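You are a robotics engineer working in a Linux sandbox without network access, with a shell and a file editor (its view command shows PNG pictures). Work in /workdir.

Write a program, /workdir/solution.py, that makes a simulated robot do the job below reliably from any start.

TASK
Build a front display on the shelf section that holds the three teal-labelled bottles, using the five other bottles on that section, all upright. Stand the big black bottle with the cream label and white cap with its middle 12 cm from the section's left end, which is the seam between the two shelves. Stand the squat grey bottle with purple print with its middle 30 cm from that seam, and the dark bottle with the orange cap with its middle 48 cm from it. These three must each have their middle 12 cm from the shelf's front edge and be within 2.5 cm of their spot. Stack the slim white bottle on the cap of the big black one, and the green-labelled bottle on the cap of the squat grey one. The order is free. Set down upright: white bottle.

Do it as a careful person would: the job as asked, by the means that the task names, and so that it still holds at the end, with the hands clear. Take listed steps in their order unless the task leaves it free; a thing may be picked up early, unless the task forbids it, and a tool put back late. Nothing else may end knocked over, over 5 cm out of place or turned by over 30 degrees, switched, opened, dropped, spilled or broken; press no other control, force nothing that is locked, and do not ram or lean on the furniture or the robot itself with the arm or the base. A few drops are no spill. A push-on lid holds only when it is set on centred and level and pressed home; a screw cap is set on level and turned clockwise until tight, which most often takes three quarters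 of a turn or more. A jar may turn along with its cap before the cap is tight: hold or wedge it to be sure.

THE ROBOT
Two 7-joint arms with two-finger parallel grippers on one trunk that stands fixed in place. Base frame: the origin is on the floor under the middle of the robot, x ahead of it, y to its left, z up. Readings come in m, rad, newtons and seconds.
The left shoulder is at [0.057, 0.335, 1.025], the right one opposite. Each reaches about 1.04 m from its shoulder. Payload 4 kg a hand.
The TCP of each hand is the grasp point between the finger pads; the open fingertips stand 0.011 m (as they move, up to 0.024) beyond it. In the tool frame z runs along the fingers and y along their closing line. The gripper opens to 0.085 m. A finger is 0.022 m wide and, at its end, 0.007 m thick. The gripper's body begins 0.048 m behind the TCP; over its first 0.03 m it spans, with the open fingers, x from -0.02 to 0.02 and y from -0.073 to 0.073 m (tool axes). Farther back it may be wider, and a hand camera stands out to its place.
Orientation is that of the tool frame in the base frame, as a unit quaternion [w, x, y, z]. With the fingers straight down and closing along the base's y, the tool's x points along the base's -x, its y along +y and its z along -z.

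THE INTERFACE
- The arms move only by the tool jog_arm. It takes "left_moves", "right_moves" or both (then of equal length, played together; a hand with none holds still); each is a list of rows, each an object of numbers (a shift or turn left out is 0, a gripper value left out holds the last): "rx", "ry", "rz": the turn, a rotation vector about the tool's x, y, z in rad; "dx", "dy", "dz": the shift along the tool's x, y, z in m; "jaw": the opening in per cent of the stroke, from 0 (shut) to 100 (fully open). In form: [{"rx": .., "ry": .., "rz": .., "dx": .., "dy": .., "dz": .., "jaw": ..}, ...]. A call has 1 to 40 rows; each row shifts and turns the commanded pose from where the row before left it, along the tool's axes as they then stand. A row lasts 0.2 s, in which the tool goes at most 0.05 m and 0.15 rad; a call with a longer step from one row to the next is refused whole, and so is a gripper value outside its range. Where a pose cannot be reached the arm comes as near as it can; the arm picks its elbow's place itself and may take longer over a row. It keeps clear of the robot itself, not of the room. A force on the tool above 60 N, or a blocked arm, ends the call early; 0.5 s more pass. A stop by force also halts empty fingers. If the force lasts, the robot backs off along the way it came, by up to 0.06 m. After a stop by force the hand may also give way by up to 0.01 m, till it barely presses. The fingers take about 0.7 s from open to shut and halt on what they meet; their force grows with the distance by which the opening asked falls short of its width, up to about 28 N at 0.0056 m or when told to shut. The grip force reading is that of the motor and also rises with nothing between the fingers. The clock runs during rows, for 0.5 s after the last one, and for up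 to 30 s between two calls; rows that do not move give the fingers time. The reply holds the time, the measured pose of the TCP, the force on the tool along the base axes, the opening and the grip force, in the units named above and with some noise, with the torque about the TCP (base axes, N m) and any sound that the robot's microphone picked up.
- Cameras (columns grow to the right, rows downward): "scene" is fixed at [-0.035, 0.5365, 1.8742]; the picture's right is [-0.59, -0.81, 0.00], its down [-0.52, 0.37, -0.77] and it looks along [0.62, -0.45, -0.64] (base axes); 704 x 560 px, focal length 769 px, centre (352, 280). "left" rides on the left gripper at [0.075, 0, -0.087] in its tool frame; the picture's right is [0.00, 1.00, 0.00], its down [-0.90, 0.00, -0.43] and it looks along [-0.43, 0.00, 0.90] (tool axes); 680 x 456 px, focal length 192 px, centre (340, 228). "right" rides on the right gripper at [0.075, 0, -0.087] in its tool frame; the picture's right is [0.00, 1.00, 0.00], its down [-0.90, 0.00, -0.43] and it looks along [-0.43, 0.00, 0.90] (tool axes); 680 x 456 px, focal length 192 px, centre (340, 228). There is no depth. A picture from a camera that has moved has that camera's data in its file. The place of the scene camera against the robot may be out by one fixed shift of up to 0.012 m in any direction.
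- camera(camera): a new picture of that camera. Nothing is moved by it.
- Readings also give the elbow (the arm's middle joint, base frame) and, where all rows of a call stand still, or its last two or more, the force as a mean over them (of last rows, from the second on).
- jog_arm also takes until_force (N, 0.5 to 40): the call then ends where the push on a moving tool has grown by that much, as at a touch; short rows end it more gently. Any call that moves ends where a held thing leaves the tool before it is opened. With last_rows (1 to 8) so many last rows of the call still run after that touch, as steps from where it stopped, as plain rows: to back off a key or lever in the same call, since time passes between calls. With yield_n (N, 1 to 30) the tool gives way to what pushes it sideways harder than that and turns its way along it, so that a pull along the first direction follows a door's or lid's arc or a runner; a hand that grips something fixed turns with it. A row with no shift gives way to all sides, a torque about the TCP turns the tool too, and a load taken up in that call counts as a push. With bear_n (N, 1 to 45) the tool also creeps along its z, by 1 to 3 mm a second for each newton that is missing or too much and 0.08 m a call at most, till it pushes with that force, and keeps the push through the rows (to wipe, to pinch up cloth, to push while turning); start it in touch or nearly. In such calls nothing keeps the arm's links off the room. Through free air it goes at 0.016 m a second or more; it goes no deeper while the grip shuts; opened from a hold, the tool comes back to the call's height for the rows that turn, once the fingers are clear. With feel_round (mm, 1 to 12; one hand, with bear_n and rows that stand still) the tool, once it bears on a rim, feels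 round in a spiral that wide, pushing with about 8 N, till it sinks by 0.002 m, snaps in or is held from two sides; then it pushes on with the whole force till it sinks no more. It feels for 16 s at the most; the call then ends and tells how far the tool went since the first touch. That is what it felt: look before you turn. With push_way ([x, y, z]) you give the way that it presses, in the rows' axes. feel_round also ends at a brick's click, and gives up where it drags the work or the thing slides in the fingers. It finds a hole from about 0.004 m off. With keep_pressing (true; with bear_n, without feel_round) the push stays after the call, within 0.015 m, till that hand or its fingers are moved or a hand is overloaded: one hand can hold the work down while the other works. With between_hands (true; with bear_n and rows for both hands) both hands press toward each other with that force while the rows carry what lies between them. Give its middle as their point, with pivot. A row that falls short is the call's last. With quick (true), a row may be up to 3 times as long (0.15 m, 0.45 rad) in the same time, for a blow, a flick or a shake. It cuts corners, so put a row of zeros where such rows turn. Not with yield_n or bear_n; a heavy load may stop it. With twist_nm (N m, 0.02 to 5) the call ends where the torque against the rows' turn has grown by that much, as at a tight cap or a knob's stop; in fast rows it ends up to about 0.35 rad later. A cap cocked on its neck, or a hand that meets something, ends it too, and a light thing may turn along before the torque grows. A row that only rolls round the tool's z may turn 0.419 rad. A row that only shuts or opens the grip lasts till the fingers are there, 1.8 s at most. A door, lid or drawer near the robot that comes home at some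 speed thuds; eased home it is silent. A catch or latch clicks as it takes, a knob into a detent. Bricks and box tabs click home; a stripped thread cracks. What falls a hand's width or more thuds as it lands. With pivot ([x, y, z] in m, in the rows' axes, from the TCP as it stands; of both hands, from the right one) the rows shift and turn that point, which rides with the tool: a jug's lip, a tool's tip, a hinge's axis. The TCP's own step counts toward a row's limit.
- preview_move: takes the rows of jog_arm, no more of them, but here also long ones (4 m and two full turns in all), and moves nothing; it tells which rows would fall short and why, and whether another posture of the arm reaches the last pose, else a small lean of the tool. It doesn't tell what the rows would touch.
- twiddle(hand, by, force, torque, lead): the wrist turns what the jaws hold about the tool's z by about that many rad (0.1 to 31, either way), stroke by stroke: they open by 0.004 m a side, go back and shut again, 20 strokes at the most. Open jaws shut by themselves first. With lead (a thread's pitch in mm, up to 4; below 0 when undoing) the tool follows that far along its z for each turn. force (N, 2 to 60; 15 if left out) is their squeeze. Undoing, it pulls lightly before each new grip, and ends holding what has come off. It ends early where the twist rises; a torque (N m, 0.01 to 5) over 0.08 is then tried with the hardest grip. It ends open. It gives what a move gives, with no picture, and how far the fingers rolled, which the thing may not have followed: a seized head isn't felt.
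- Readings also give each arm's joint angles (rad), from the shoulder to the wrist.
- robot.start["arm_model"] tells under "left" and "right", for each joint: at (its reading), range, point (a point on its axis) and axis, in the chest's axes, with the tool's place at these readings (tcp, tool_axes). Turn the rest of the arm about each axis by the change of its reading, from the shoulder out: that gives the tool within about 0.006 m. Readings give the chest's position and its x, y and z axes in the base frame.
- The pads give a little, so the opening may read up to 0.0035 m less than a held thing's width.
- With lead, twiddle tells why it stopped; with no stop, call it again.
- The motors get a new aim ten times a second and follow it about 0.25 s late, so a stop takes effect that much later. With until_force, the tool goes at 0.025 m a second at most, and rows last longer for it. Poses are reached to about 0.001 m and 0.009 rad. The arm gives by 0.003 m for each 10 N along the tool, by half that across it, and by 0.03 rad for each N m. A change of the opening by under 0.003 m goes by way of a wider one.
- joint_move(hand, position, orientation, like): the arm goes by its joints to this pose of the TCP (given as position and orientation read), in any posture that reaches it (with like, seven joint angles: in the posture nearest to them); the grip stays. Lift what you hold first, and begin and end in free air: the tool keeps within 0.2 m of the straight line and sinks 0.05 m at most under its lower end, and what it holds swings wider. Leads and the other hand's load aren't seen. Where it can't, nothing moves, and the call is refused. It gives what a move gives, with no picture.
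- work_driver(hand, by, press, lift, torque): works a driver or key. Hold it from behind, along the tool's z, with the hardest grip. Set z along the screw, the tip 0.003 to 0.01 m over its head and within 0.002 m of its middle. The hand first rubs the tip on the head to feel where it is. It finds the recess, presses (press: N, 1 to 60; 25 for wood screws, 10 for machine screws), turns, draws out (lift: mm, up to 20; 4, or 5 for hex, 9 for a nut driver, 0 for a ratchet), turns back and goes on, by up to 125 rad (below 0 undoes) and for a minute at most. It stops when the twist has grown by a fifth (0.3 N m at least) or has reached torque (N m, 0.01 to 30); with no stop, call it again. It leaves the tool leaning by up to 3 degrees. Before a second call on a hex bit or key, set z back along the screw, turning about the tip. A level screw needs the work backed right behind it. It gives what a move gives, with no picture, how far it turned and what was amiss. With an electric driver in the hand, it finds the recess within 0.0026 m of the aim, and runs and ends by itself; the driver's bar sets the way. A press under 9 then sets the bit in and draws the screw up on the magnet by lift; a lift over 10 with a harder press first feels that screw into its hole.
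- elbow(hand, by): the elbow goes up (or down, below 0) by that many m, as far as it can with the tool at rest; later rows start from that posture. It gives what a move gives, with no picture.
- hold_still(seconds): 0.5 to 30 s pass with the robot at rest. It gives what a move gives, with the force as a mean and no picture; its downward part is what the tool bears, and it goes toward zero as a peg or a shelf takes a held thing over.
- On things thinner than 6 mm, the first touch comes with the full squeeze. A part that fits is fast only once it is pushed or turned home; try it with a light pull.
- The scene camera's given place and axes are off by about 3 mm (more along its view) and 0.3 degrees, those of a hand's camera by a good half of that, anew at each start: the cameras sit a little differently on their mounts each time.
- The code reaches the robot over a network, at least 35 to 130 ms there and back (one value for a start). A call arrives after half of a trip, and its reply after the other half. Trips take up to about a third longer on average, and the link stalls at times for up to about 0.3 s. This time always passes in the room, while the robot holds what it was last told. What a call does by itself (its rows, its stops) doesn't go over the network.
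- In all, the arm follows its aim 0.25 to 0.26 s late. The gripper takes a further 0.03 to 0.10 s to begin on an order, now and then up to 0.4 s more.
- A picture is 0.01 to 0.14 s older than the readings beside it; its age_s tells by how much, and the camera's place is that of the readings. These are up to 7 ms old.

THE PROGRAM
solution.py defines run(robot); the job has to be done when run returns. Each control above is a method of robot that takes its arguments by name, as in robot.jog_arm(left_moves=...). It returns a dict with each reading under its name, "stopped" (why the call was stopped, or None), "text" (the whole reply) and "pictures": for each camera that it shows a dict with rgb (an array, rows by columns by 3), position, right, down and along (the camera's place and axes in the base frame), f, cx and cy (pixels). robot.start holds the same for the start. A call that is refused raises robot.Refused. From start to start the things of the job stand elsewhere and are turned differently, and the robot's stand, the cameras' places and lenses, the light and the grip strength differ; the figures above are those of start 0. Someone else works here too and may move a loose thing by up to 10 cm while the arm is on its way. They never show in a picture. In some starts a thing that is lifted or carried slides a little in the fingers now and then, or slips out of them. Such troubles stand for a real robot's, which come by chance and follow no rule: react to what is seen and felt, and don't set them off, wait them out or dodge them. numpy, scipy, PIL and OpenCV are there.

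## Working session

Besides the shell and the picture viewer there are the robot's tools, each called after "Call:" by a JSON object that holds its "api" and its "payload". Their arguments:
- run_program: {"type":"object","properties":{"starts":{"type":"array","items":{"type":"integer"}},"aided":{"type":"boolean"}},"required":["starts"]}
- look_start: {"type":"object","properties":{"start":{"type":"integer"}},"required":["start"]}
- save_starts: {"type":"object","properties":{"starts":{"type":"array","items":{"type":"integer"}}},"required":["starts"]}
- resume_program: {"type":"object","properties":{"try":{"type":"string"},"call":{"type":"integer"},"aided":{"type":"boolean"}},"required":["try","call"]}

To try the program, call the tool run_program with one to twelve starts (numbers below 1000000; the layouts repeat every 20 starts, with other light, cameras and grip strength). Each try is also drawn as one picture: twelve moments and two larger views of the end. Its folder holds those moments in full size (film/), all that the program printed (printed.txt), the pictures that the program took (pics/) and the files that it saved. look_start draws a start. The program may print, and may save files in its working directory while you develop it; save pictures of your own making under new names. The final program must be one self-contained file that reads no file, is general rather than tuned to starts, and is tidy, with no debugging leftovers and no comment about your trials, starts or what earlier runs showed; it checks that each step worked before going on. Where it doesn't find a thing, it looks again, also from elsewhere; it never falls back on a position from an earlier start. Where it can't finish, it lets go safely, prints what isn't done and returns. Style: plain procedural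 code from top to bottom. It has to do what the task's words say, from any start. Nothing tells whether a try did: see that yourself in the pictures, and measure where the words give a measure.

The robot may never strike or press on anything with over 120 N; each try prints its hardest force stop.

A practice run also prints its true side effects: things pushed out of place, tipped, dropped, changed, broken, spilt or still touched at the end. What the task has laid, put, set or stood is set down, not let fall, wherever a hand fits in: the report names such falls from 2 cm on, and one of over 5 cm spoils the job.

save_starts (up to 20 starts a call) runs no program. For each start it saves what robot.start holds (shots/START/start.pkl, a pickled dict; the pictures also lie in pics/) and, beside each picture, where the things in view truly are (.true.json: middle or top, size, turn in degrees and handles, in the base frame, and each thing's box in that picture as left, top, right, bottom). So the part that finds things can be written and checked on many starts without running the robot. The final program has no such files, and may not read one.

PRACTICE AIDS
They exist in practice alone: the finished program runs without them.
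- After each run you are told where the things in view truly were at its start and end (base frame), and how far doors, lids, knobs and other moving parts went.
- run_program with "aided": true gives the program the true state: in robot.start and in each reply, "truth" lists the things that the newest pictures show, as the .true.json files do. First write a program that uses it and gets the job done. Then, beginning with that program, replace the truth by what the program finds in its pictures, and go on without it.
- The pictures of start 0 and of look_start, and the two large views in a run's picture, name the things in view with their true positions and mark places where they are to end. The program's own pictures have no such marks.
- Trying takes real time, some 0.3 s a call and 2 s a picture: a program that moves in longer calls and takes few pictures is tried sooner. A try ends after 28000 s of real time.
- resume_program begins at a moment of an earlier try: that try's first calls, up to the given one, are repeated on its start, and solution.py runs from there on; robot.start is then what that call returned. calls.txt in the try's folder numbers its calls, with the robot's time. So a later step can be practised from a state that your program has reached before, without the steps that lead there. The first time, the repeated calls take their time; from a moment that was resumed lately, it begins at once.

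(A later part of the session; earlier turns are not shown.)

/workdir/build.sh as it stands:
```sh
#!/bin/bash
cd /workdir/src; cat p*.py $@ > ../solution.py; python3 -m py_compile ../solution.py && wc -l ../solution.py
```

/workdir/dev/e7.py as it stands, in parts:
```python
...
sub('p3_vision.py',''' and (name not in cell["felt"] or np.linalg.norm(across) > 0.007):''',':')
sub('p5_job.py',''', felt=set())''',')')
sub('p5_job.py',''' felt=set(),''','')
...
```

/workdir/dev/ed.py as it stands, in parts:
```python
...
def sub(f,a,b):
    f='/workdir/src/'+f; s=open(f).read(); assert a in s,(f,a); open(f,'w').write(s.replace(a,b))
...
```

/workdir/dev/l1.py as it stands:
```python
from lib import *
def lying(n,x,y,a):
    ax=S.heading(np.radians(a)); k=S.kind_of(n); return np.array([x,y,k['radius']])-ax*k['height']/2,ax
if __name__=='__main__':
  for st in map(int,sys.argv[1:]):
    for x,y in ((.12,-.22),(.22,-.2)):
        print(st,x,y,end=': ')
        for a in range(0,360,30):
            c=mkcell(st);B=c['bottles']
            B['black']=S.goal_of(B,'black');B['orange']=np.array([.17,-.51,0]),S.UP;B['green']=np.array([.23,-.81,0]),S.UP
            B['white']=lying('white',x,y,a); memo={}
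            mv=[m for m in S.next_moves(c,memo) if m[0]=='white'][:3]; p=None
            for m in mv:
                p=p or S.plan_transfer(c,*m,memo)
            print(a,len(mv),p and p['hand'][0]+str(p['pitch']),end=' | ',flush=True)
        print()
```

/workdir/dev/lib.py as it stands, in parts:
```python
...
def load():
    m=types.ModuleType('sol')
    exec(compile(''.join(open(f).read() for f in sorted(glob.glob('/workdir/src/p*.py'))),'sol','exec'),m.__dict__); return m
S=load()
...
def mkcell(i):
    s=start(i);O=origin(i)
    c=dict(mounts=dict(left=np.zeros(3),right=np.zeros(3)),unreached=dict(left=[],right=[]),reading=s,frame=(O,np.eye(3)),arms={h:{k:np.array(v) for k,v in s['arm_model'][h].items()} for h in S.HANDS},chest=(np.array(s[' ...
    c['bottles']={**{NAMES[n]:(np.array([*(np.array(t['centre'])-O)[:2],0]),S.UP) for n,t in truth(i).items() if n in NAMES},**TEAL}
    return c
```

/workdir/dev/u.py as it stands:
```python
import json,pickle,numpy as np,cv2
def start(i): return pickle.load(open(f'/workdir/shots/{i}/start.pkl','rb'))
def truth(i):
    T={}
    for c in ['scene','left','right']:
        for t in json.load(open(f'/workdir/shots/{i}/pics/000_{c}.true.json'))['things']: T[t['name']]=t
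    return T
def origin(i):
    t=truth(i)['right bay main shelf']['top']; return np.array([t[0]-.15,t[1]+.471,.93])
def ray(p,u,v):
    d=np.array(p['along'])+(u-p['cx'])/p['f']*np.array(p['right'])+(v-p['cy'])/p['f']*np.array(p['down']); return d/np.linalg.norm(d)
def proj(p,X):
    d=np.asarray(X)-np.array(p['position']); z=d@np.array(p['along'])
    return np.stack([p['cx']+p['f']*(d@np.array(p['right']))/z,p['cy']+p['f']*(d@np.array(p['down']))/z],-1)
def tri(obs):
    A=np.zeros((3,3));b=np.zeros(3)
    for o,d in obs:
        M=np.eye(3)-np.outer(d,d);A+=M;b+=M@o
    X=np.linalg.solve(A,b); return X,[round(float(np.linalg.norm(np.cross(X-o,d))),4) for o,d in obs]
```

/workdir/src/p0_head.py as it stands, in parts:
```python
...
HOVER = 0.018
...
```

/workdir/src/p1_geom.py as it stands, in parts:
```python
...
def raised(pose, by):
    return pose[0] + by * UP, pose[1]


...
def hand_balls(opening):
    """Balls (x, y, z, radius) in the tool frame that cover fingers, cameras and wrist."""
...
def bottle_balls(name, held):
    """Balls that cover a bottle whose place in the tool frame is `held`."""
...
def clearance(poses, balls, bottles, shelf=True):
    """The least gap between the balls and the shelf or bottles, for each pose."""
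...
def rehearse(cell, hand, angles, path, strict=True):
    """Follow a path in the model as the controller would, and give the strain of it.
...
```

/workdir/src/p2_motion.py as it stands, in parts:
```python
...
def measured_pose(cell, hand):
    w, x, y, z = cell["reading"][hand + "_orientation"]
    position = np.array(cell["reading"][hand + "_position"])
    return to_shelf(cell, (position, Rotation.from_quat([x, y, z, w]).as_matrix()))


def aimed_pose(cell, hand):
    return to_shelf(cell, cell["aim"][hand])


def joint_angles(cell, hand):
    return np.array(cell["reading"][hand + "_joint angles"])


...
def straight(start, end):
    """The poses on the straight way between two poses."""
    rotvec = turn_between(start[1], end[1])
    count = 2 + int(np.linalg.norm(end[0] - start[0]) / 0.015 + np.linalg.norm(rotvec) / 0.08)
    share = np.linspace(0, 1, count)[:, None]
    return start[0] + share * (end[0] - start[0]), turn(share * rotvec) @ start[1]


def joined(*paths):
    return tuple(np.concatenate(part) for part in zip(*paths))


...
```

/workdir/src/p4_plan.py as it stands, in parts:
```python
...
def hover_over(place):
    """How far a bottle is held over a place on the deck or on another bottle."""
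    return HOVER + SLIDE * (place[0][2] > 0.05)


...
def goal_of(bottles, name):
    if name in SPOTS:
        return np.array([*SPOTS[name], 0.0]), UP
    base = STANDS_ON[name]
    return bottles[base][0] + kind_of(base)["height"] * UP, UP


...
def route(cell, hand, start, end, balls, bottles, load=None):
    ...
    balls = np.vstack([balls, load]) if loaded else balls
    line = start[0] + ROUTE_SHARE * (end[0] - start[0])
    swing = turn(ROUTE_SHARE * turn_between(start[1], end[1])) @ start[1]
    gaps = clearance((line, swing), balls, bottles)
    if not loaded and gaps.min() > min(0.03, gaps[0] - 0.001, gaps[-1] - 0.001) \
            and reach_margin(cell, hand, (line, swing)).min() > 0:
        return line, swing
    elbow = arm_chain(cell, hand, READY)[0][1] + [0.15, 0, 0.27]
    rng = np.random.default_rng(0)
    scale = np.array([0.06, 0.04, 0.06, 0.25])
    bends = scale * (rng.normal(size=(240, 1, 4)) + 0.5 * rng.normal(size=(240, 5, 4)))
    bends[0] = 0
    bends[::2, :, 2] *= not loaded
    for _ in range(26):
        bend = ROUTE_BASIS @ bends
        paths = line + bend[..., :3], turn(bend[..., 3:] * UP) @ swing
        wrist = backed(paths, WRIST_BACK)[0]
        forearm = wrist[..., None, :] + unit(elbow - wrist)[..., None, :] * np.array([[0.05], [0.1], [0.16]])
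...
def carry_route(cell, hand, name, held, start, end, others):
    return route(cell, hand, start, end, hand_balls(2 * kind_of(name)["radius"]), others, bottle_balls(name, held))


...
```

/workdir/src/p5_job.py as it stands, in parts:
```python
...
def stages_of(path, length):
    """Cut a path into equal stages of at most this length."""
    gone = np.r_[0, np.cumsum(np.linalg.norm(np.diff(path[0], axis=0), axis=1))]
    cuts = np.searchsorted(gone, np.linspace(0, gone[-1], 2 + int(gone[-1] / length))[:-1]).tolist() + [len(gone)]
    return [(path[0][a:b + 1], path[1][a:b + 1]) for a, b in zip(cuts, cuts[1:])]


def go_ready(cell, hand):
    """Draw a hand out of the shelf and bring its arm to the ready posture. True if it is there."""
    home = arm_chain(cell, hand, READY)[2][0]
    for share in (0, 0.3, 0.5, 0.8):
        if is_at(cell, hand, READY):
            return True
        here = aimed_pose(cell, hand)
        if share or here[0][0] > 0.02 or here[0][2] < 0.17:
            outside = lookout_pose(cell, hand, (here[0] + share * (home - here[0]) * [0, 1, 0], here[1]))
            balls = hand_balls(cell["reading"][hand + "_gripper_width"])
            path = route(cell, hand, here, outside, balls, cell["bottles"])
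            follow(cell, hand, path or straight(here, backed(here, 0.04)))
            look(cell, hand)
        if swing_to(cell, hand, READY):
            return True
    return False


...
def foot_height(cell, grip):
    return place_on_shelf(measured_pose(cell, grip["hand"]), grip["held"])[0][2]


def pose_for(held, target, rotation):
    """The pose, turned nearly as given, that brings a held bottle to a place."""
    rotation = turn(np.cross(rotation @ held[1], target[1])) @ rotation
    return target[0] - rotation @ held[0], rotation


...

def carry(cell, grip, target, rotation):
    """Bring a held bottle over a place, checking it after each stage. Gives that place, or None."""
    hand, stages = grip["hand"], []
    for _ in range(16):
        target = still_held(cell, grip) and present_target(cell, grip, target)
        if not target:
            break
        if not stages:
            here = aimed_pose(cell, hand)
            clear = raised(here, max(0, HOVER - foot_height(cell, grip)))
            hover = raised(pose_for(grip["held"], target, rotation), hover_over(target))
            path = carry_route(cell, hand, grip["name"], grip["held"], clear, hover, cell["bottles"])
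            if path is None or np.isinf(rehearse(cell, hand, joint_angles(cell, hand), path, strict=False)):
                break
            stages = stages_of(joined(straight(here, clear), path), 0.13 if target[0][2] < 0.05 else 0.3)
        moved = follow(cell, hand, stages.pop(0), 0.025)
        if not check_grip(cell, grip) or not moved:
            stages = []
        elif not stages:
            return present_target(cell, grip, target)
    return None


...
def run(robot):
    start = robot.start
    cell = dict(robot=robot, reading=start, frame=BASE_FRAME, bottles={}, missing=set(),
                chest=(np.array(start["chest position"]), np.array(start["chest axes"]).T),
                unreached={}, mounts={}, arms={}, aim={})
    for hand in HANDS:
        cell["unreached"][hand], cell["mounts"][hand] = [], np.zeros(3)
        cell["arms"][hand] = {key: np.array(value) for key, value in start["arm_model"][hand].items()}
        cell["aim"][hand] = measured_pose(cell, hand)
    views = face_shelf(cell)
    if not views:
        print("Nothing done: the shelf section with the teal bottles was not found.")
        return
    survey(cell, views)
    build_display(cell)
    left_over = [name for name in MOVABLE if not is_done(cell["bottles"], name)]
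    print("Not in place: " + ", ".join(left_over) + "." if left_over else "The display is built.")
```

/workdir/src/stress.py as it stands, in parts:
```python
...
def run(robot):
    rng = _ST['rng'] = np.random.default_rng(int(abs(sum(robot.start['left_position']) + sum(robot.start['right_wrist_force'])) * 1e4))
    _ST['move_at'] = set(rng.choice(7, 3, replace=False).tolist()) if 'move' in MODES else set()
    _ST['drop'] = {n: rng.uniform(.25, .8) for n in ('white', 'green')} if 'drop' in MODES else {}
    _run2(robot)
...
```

```bash
cd /workdir && awk '$1>295 && $1<335' runs/012_start31109/dev.txt | cut -c1-210; cat dev/lib.py | head -40
```

```text
 295.5    joint l [-0.115 -0.056  0.356] w 63.4 q [ 0.  -0.4 -0.1  2.2 -0.8 -0.   0.7]  
 298.6    joint l [-0.285  0.082  0.28 ] w 63.4 q [-0.2 -0.9  0.   2.4  0.   0.5 -0. ]  
 298.6 PLAN_ROUND ['grey', [[0.12, -0.3, 0.0], [0.0, 0.0, 1.0]], 'right', [-0.709, 0.101, -0.709, 2.199, -0.075, -0.306, 0.133], [[0.256, -0.641, 0.043], ('z', [0.82, 0.0, -0.57])], [[0.116, -0.3, 0.043], ('z',
 304.2    joint r [-0.   -0.64  0.19] w 68.3 q [-0.7  0.1 -0.7  2.2 -0.1 -0.3  0.1]  
 305.3    jog_a r [-0.001 -0.641  0.191] w 72.4 q [-0.7  0.1 -0.7  2.2 -0.1 -0.3  0.1]  
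 305.3    camera right #67
 307.8    jog_a r [ 0.102 -0.642  0.136] w 72.4 q [-0.3  0.4 -0.3  1.9 -0.4 -0.2  0.5]  
 307.8    camera right #68
 310.1    jog_a r [ 0.198 -0.639  0.083] w 72.4 q [-0.1  0.6 -0.1  1.6 -0.5 -0.   0.5]  
 310.1    camera right #69
 312.8    jog_a r [ 0.255 -0.641  0.044] w 72.4 q [-0.   0.8 -0.   1.4 -0.5  0.   0.5]  
 312.8    camera right #70
 314.3    jog_a r [ 0.255 -0.641  0.044] w 53.5 q [-0.   0.8 -0.   1.4 -0.5  0.   0.5] rel [  5   0 -44] tilt 0 
 314.3    camera right #71
 314.3 TAKE_UP {'hand': 'right', 'name': 'grey', 'pitch': np.int64(2), 'held': [[-0.033, -0.0, 0.028], [0.82, 0.0, -0.572]], 'cap': [0.039, 0.0, -0.022], 'slid': 0} cpu 0.4
 316.4    jog_a r [ 0.255 -0.641  0.061] w 53.5 q [-0.   0.7  0.   1.4 -0.5  0.1  0.5] rel [  6   0 -44] tilt 0 
 316.4    camera right #72
 316.4 CARRY None cpu 0.8
 316.4 SET_DOWN False cpu 0.8
 320.7    jog_a r [ 0.255 -0.64   0.061] w 53.5 q [-0.   0.7  0.   1.4 -0.5  0.1  0.5] rel [  5  -1 -44] tilt 0 
 320.7    camera right #73
 320.7 CARRY [[0.26, -0.641, 0.0], [0.0, 0.0, 1.0]] cpu 1.0
 323.6    jog_a r [ 0.255 -0.64   0.044] w 53.5 q [-0.   0.8 -0.   1.4 -0.5  0.   0.5] rel [  5   0 -44] tilt 0 !! ['stopped in row 11 (right hand): the force on the tool changed by as much as was asked; the co
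 323.6 FOLLOW False cpu 0.0
 323.6    camera right #74
 323.6 SET_DOWN True cpu 1.1
 325.0    jog_a r [ 0.255 -0.641  0.044] w 72.2 q [-0.   0.8 -0.   1.4 -0.5  0.   0.5]  
 327.5    jog_a r [ 0.197 -0.641  0.084] w 72.2 q [-0.1  0.6 -0.   1.6 -0.4 -0.   0.5]  
 327.5    camera right #75
 327.5 TRANSFER None cpu 2.8
 330.6    jog_a r [-0.001 -0.641  0.191] w 72.2 q [-0.6  0.1 -0.6  2.2 -0.  -0.3  0.1]  
 330.6    camera right #76
 334.0    joint r [-0.285 -0.683  0.279] w 72.2 q [-0.2 -0.9  0.   2.4 -0.   0.5  0. ]  
 334.0 PLAN_ROUND ['grey', [[0.12, -0.3, 0.0], [0.0, 0.0, 1.0]], 'right', [-0.708, 0.101, -0.708, 2.199, -0.076, -0.306, 0.134], [[0.257, -0.641, 0.043], ('z', [0.82, 0.0, -0.57])], [[0.116, -0.3, 0.043], ('z',
import glob,sys,time
from u import *
import types
def load():
    m=types.ModuleType('sol')
    exec(compile(''.join(open(f).read() for f in sorted(glob.glob('/workdir/src/p*.py'))),'sol','exec'),m.__dict__); return m
S=load()
np.set_printoptions(precision=3,suppress=True,linewidth=200)
NAMES={'collagen bottle':'black','zinc bottle':'grey','lutein bottle':'orange','calcium bottle':'white','spirulina bottle':'green'}
TEAL={'teal %d'%(i+1):(np.array([*p,0.]),S.UP) for i,p in enumerate([(.211,-.43),(.267,-.416),(.254,-.475)])}
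def mkcell(i):
    s=start(i);O=origin(i)
    c=dict(mounts=dict(left=np.zeros(3),right=np.zeros(3)),unreached=dict(left=[],right=[]),reading=s,frame=(O,np.eye(3)),arms={h:{k:np.array(v) for k,v in s['arm_model'][h].items()} for h in S.HANDS},chest=(np.array(s['chest position']),np.array(s['chest axes']).T))
    c['bottles']={**{NAMES[n]:(np.array([*(np.array(t['centre'])-O)[:2],0]),S.UP) for n,t in truth(i).items() if n in NAMES},**TEAL}
    return c
```

```bash
cd /workdir && nproc && sed -i 's/^PITCHES = .*/PITCHES = np.radians([-35, -25, -15, 15, 25, 35, 45, 55])/' src/p4_plan.py && ./build.sh && for s in 0 1 2 6; do (timeout 500 python3 dev/l1.py $s > /tmp/l1_$s.txt 2>&1 &) ; done; sleep 100; cat /tmp/l1_*.txt
```

```text
2
1412 ../solution.py
0 0.12 -0.22: 0 1 r0 | 30 1 r0 | 60 1 r0 | 90 1 r0 | 120 0 None | 1 0.12 -0.22: 0 1 r0 | 30 1 r0 | 60 1 r0 | 90 1 None | 120 1 None | 2 0.12 -0.22: 0 1 l0 | 30 1 r0 | 60 1 l0 | 90 1 None | 120 1 None | 6 0.12 -0.22: 0 1 r0 | 30 1 r0 | 60 1 r0 | 90 1 r0 | 120 0 None | 
```

```bash
cd /workdir && sleep 300; for f in /tmp/l1_*.txt; do cat $f; echo; done; pkill -f l1.py; cat > dev/r1.py <<'E'
from lib import *
import pickle
L=pickle.load(open('/workdir/runs/012_start31109/log.pkl','rb'))
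k=[i for i,l in enumerate(L) if l['call']=='camera'][71]
l=L[k+1]
c=mkcell(9); c['frame']=l['frame']; c['bottles']=l['belief']; c['reading']=L[k]['read']
print(c['bottles'])
here=S.measured_pose(c,'right'); held=(np.array([-.033,0,.028]),np.array([.82,0,-.572]))
hover=S.raised(S.pose_for(held,S.goal_of({}, 'grey'),here[1]),S.HOVER)
real=np.random.default_rng
for seed in range(12):
    np.random.default_rng=lambda s:real(seed)
    p=S.carry_route(c,'right','grey',held,here,hover,c['bottles'])
    print(seed,p and (p[0].min(0),p[0].max(0),S.rehearse(c,'right',S.joint_angles(c,'right'),p,strict=False),S.clearance(p,np.vstack([S.hand_balls(.054),S.bottle_balls('grey',held)]),c['bottles']).min()))
E
python3 dev/r1.py
```

```text
0 0.12 -0.22: 0 1 r0 | 30 1 r0 | 60 1 r0 | 90 1 r0 | 120 0 None | 150 3 l4 | 180 3 l5 | 210 3 l5 | 240 3 r5 | 270 3 r5 | 300 0 None | 330 1 l1 | 
0 0.22 -0.2: 0 1 l0 | 30 1 None | 60 1 None | 90 0 None | 120 0 None | 150 0 None | 180 3 l5 | 210 3 r6 | 
1 0.12 -0.22: 0 1 r0 | 30 1 r0 | 60 1 r0 | 90 1 None | 120 1 None | 150 3 l4 | 180 3 l5 | 210 3 l5 | 240 3 l5 | 270 3 l5 | 300 3 r5 | 330 1 l1 | 
1 0.22 -0.2: 0 1 r0 | 30 1 None | 60 1 None | 90 0 None | 120 0 None | 150 0 None | 180 3 r5 | 210 3 r6 | 
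2 0.12 -0.22: 0 1 l0 | 30 1 r0 | 60 1 l0 | 90 1 None | 120 1 None | 150 3 l4 | 180 3 l5 | 210 3 l5 | 240 3 l6 | 270 3 l6 | 300 3 None | 330 1 l1 | 
2 0.22 -0.2: 0 1 None | 30 1 None | 60 1 None | 90 1 None | 120 0 None | 150 0 None | 
6 0.12 -0.22: 0 1 r0 | 30 1 r0 | 60 1 r0 | 90 1 r0 | 120 0 None | 150 3 l4 | 180 3 l5 | 210 3 l5 | 240 3 r5 | 270 3 r5 | 300 0 None | 330 1 l1 | 
6 0.22 -0.2: 0 1 l0 | 30 1 None | 60 1 None | 90 0 None | 120 0 None | 150 0 None | 180 3 l5 | 210 3 l6 | 240 3 r6 | 270 0 None | 300 0 None | 330 0 None | 

{'teal 1': (array([ 0.212, -0.43 ,  0.   ]), array([0., 0., 1.])), 'teal 2': (array([ 0.255, -0.476,  0.   ]), array([0., 0., 1.])), 'teal 3': (array([ 0.268, -0.415,  0.   ]), array([0., 0., 1.])), 'orange': (array([ 0.171, -0.509,  0.   ]), array([0., 0., 1.])), 'green': (array([ 0.109, -0.75 ,  0.   ]), array([0., 0., 1.])), 'black': (array([ 0.12, -0.12,  0.  ]), array([0., 0., 1.])), 'white': (array([ 0.119, -0.12 ,  0.117]), array([0., 0., 1.]))}
0 (array([ 0.098, -0.641,  0.06 ]), array([ 0.256, -0.3  ,  0.062]), np.float64(0.12972979507318017), np.float64(0.011329458475112915))
1 (array([ 0.096, -0.642,  0.06 ]), array([ 0.256, -0.3  ,  0.062]), np.float64(0.4184550972939447), np.float64(0.011329458475112915))
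2 (array([ 0.096, -0.641,  0.06 ]), array([ 0.256, -0.3  ,  0.062]), np.float64(0.2447788540940926), np.float64(0.011329458475112915))
3 (array([ 0.096, -0.641,  0.06 ]), array([ 0.256, -0.3  ,  0.063]), inf, np.float64(0.011329458475112915))
4 (array([ 0.097, -0.641,  0.06 ]), array([ 0.256, -0.3  ,  0.062]), np.float64(0.23444348518901514), np.float64(0.011329458475112915))
5 (array([ 0.098, -0.641,  0.06 ]), array([ 0.256, -0.3  ,  0.062]), np.float64(0.36121295671785203), np.float64(0.011329458475112915))
6 (array([ 0.098, -0.641,  0.06 ]), array([ 0.256, -0.3  ,  0.061]), np.float64(0.22481394696650983), np.float64(0.011329458475112915))
7 (array([ 0.098, -0.641,  0.06 ]), array([ 0.256, -0.3  ,  0.061]), inf, np.float64(0.011329458475112915))
8 (array([ 0.098, -0.641,  0.06 ]), array([ 0.256, -0.3  ,  0.062]), np.float64(0.12158396256329573), np.float64(0.011329458475112915))
9 (array([ 0.096, -0.641,  0.06 ]), array([ 0.256, -0.298,  0.062]), np.float64(0.20242344944255464), np.float64(0.011329458475112915))
10 (array([ 0.098, -0.641,  0.06 ]), array([ 0.256, -0.3  ,  0.062]), np.float64(0.2073821246606644), np.float64(0.011329458475112915))
11 (array([ 0.097, -0.645,  0.06 ]), array([ 0.256, -0.3  ,  0.061]), np.float64(0.10991237650948471), np.float64(0.011329458475112915))
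```

```bash
cd /workdir && cat dev/ed.py && cat > /tmp/e.py <<'E'
import sys; sys.path.insert(0,'/workdir/dev')
from ed import *
sub('p4_plan.py','''    rng = np.random.default_rng(0)
    scale = np.array([0.06, 0.04, 0.06, 0.25])''','''    rng, scale = cell["rng"], np.array([0.06, 0.04, 0.06, 0.25])''')
sub('p5_job.py','''def carry(cell, grip, target, rotation):''','''def path_over(cell, grip, target, rotation):
    """A path that the arm can follow from where it is till it holds the bottle over a place, or None."""
    hand = grip["hand"]
    here = aimed_pose(cell, hand)
    clear = raised(here, max(0, HOVER - foot_height(cell, grip)))
    hover = raised(pose_for(grip["held"], target, rotation), hover_over(target))
    for _ in range(3):
        path = carry_route(cell, hand, grip["name"], grip["held"], clear, hover, cell["bottles"])
        if path and np.isfinite(rehearse(cell, hand, joint_angles(cell, hand), path, strict=False)):
            return joined(straight(here, clear), path)
    return None


def carry(cell, grip, target, rotation):''')
sub('p5_job.py','''            here = aimed_pose(cell, hand)
            clear = raised(here, max(0, HOVER - foot_height(cell, grip)))
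            hover = raised(pose_for(grip["held"], target, rotation), hover_over(target))
            path = carry_route(cell, hand, grip["name"], grip["held"], clear, hover, cell["bottles"])
            if path is None or np.isinf(rehearse(cell, hand, joint_angles(cell, hand), path, strict=False)):
                break
            stages = stages_of(joined(straight(here, clear), path), 0.13 if target[0][2] < 0.05 else 0.3)
''','''            path = path_over(cell, grip, target, rotation)
            if not path:
                break
            stages = stages_of(path, 0.13 if target[0][2] < 0.05 else 0.3)
''')
sub('p5_job.py','unreached={}, mounts={}, arms={}, aim={})','rng=np.random.default_rng(0), unreached={}, mounts={}, arms={}, aim={})')
E
python3 /tmp/e.py && sed -i 's/c=dict(mounts=/c=dict(rng=np.random.default_rng(0),mounts=/' dev/lib.py && sed -i "s/^MODES = .*/MODES = ('drop',)/; s/rng.uniform(.25, .8)/rng.uniform(.3, .95)/" src/stress.py && ./build.sh hooks.py stress.py
```

```text
import re
def sub(f,a,b):
    f='/workdir/src/'+f; s=open(f).read(); assert a in s,(f,a); open(f,'w').write(s.replace(a,b))
def setfn(f,name,new):
    f='/workdir/src/'+f; s=open(f).read(); m=re.search(r'^def %s\(.*?(?=^\n\n(?:def |# ---)|\Z)'%name,s,re.S|re.M); assert m,name
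    open(f,'w').write(s[:m.start()]+new.strip('\n')+'\n'+s[m.end():] if new else s[:m.start()]+s[m.end()+2:])
1533 ../solution.py
```

Call:
{"api": "run_program", "payload": {"starts": [1,40000,40103,40206,40311,40415], "aided": true}}

```text
start 1: the program ran to its end; ended at 624 s after 330 calls; force stops 0; side effects: spirulina low was dropped, not set down; picture: runs/013_start1/film.png
truly, at the start (base frame, m): collagen bottle middle [0.761, 0.37, 0.987], turned 169.0 degrees; right bay main shelf top [0.66, -0.071, 0.93], turned -90.0 degrees; zinc bottle middle [0.77, -0.24, 0.972], turned -100.0 degrees; lutein bottle middle [0.706, 0.184, 0.979], turned -22.0 degrees; calcium bottle middle [0.782, 0.164, 0.976], turned -68.0 degrees; spirulina bottle middle [0.74, 0.07, 0.974], turned -90.0 degrees; price card middle [0.552, -0.055, 0.93], turned -92.0 degrees; price card middle [0.545, -0.26, 0.93], turned -88.0 degrees; price card middle [0.547, 0.592, 0.93], turned -92.0 degrees; bottle cap middle [0.721, -0.03, 1.017], turned -115.0 degrees; price card middle [0.543, 0.13, 0.93], turned -89.0 degrees; bottle cap middle [0.673, 0.628, 1.032], turned -95.0 degrees
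truly, at the end (base frame, m): collagen bottle middle [0.629, 0.28, 0.987], turned 170.0 degrees; right bay main shelf top [0.66, -0.071, 0.93], turned -90.0 degrees; zinc bottle middle [0.63, 0.1, 0.972], turned -99.0 degrees; lutein bottle middle [0.632, -0.08, 0.979], turned -38.0 degrees; calcium bottle middle [0.634, 0.281, 1.093], turned -60.0 degrees; spirulina bottle middle [0.7, 0.052, 0.974], turned -91.0 degrees; bottle cap middle [0.634, 0.281, 1.133], turned -60.0 degrees; price card middle [0.535, 0.338, 0.93], turned -82.0 degrees; bottle cap middle [0.629, 0.28, 1.036], turned 170.0 degrees; price card middle [0.545, -0.26, 0.93], turned -88.0 degrees; price card middle [0.547, 0.592, 0.93], turned -92.0 degrees; price card middle [0.543, 0.13, 0.93], turned -89.0 degrees
Not in place: green.

start 40000: the program ran to its end; ended at 584 s after 299 calls; force stops 0; side effects: spirulina low tipped; picture: runs/013_start40000/film.png
truly, at the start (base frame, m): collagen bottle middle [0.823, 0.307, 0.987], turned -98.0 degrees; right bay main shelf top [0.71, -0.121, 0.93], turned -90.0 degrees; zinc bottle middle [0.82, -0.29, 0.972], turned -100.0 degrees; lutein bottle middle [0.77, 0.21, 0.979], turned -90.0 degrees; calcium bottle middle [0.815, 0.138, 0.976], turned 49.0 degrees; spirulina bottle middle [0.79, 0.02, 0.974], turned -90.0 degrees; price card middle [0.602, -0.105, 0.93], turned -92.0 degrees; price card middle [0.585, 0.288, 0.93], turned -82.0 degrees; price card middle [0.593, 0.08, 0.93], turned -89.0 degrees; price card middle [0.595, -0.31, 0.93], turned -88.0 degrees
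truly, at the end (base frame, m): collagen bottle middle [0.678, 0.231, 0.987], turned -92.0 degrees; right bay main shelf top [0.71, -0.121, 0.93], turned -90.0 degrees; zinc bottle middle [0.679, 0.052, 0.972], turned -98.0 degrees; lutein bottle middle [0.68, -0.129, 0.979], turned -99.0 degrees; calcium bottle middle [0.677, 0.23, 1.093], turned 15.0 degrees; spirulina bottle middle [0.736, -0.01, 0.956], turned -67.0 degrees; bottle cap middle [0.677, 0.23, 1.133], turned 15.0 degrees; price card middle [0.585, 0.288, 0.93], turned -82.0 degrees; price card middle [0.595, -0.31, 0.93], turned -88.0 degrees; bottle cap middle [0.678, 0.231, 1.036], turned -92.0 degrees; price card middle [0.597, 0.542, 0.93], turned -92.0 degrees
Not in place: green.

start 40103: the program ran to its end; ended at 540 s after 302 calls; force stops 0; side effects: none; picture: runs/013_start40103/film.png
truly, at the start (base frame, m): collagen bottle middle [0.723, 0.407, 0.987], turned -98.0 degrees; right bay main shelf top [0.61, -0.021, 0.93], turned -90.0 degrees; zinc bottle middle [0.72, -0.19, 0.972], turned -100.0 degrees; lutein bottle middle [0.67, 0.31, 0.979], turned -90.0 degrees; calcium bottle middle [0.718, 0.201, 0.976], turned 142.0 degrees; spirulina bottle middle [0.69, 0.12, 0.974], turned -90.0 degrees; price card middle [0.502, -0.005, 0.93], turned -92.0 degrees; price card middle [0.495, -0.21, 0.93], turned -88.0 degrees; bottle cap middle [0.671, 0.02, 1.017], turned -115.0 degrees; price card middle [0.493, 0.18, 0.93], turned -89.0 degrees; bottle cap middle [0.714, -0.025, 1.017], turned -90.0 degrees; price card middle [0.485, 0.388, 0.93], turned -82.0 degrees; fish oil bottle middle [0.671, 0.02, 0.975], turned -115.0 degrees; bottle cap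 middle [0.727, 0.034, 1.017], turned -95.0 degrees; bottle cap middle [0.72, -0.19, 1.009], turned -100.0 degrees; bottle cap middle [0.69, 0.12, 1.013], turned -90.0 degrees
truly, at the end (base frame, m): collagen bottle middle [0.578, 0.33, 0.987], turned -74.0 degrees; right bay main shelf top [0.61, -0.021, 0.93], turned -90.0 degrees; zinc bottle middle [0.579, 0.151, 0.972], turned -93.0 degrees; lutein bottle middle [0.58, -0.03, 0.979], turned -97.0 degrees; calcium bottle middle [0.568, 0.328, 1.093], turned 155.0 degrees; spirulina bottle middle [0.578, 0.152, 1.062], turned -125.0 degrees; bottle cap middle [0.568, 0.328, 1.133], turned 155.0 degrees; bottle cap middle [0.578, 0.33, 1.036], turned -74.0 degrees; price card middle [0.485, 0.388, 0.93], turned -82.0 degrees; bottle cap middle [0.578, 0.152, 1.101], turned -125.0 degrees; price card middle [0.495, -0.21, 0.93], turned -88.0 degrees; price card middle [0.493, 0.18, 0.93], turned -89.0 degrees; bottle cap middle [0.579, 0.151, 1.009], turned -93.0 degrees; price card middle [0.497, 0.642, 0.93], turned -92.0 degrees
The display is built.

start 40206: the program ran to its end; ended at 1712 s after 1029 calls; force stops 0; side effects: collagen shelf tipped; picture: runs/013_start40206/film.png
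truly, at the start (base frame, m): collagen bottle middle [0.873, 0.257, 0.987], turned -98.0 degrees; right bay main shelf top [0.76, -0.171, 0.93], turned -90.0 degrees; zinc bottle middle [0.87, -0.34, 0.972], turned -100.0 degrees; lutein bottle middle [0.812, 0.172, 0.979], turned -178.0 degrees; calcium bottle middle [0.871, 0.05, 0.976], turned -115.0 degrees; spirulina bottle middle [0.84, -0.03, 0.974], turned -90.0 degrees; price card middle [0.652, -0.155, 0.93], turned -92.0 degrees; price card middle [0.635, 0.238, 0.93], turned -82.0 degrees; price card middle [0.643, 0.03, 0.93], turned -89.0 degrees
truly, at the end (base frame, m): collagen bottle middle [0.688, -0.033, 0.961], turned -114.0 degrees; right bay main shelf top [0.76, -0.171, 0.93], turned -90.0 degrees; zinc bottle middle [0.87, -0.34, 0.972], turned -100.0 degrees; lutein bottle middle [0.718, -0.451, 0.979], turned -178.0 degrees; calcium bottle middle [0.72, 0.028, 0.976], turned -136.0 degrees; spirulina bottle middle [0.779, -0.211, 0.974], turned -66.0 degrees; price card middle [0.645, -0.36, 0.93], turned -88.0 degrees; bottle cap middle [0.718, -0.451, 1.024], turned -178.0 degrees; price card middle [0.647, 0.492, 0.93], turned -92.0 degrees; price card middle [0.635, 0.238, 0.93], turned -82.0 degrees
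Not in place: black, grey, orange, white, green.

start 40311: the program ran to its end; ended at 568 s after 310 calls; force stops 0; side effects: none; picture: runs/013_start40311/film.png
truly, at the start (base frame, m): collagen bottle middle [0.912, 0.403, 0.987], turned 66.0 degrees; right bay main shelf top [0.81, -0.021, 0.93], turned -90.0 degrees; zinc bottle middle [0.92, -0.19, 0.972], turned -100.0 degrees; lutein bottle middle [0.87, 0.31, 0.979], turned -90.0 degrees; calcium bottle middle [0.916, 0.209, 0.976], turned -157.0 degrees; spirulina bottle middle [0.89, 0.12, 0.974], turned -90.0 degrees
truly, at the end (base frame, m): collagen bottle middle [0.779, 0.33, 0.987], turned 65.0 degrees; right bay main shelf top [0.81, -0.021, 0.93], turned -90.0 degrees; zinc bottle middle [0.78, 0.15, 0.972], turned -89.0 degrees; lutein bottle middle [0.778, -0.031, 0.979], turned -108.0 degrees; calcium bottle middle [0.781, 0.329, 1.093], turned 53.0 degrees; spirulina bottle middle [0.783, 0.148, 1.062], turned -98.0 degrees
The display is built.

start 40415: the program ran to its end; ended at 2057 s after 1130 calls; force stops 0; side effects: collagen shelf tipped; spirulina low tipped; spirulina low was dropped, not set down; picture: runs/013_start40415/film.png
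truly, at the start (base frame, m): collagen bottle middle [0.773, 0.357, 0.987], turned -98.0 degrees; right bay main shelf top [0.66, -0.071, 0.93], turned -90.0 degrees; zinc bottle middle [0.77, -0.24, 0.972], turned -100.0 degrees; lutein bottle middle [0.706, 0.198, 0.979], turned -94.0 degrees; calcium bottle middle [0.782, 0.164, 0.976], turned -68.0 degrees; spirulina bottle middle [0.74, 0.07, 0.974], turned -90.0 degrees; price card middle [0.552, -0.055, 0.93], turned -92.0 degrees; price card middle [0.545, -0.26, 0.93], turned -88.0 degrees; price card middle [0.543, 0.13, 0.93], turned -89.0 degrees; price card middle [0.535, 0.338, 0.93], turned -82.0 degrees; bottle cap middle [0.721, -0.03, 1.017], turned -115.0 degrees; bottle cap middle [0.706, 0.198, 1.024], turned -94.0 degrees; fish oil bottle middle [0.721, -0.03, 0.975], turned -115.0 degrees
truly, at the end (base frame, m): collagen bottle middle [0.652, 0.358, 0.961], turned -17.0 degrees; right bay main shelf top [0.66, -0.071, 0.93], turned -90.0 degrees; zinc bottle middle [0.629, 0.101, 0.972], turned -98.0 degrees; lutein bottle middle [0.629, -0.079, 0.979], turned -106.0 degrees; calcium bottle middle [0.739, 0.37, 0.976], turned -41.0 degrees; spirulina bottle middle [0.672, 0.06, 0.956], turned 134.0 degrees; price card middle [0.535, 0.338, 0.93], turned -82.0 degrees; price card middle [0.545, -0.26, 0.93], turned -88.0 degrees; price card middle [0.547, 0.592, 0.93], turned -92.0 degrees; bottle cap middle [0.666, 0.405, 0.961], turned -17.0 degrees; price card middle [0.543, 0.13, 0.93], turned -89.0 degrees
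Not in place: black, white, green.
```

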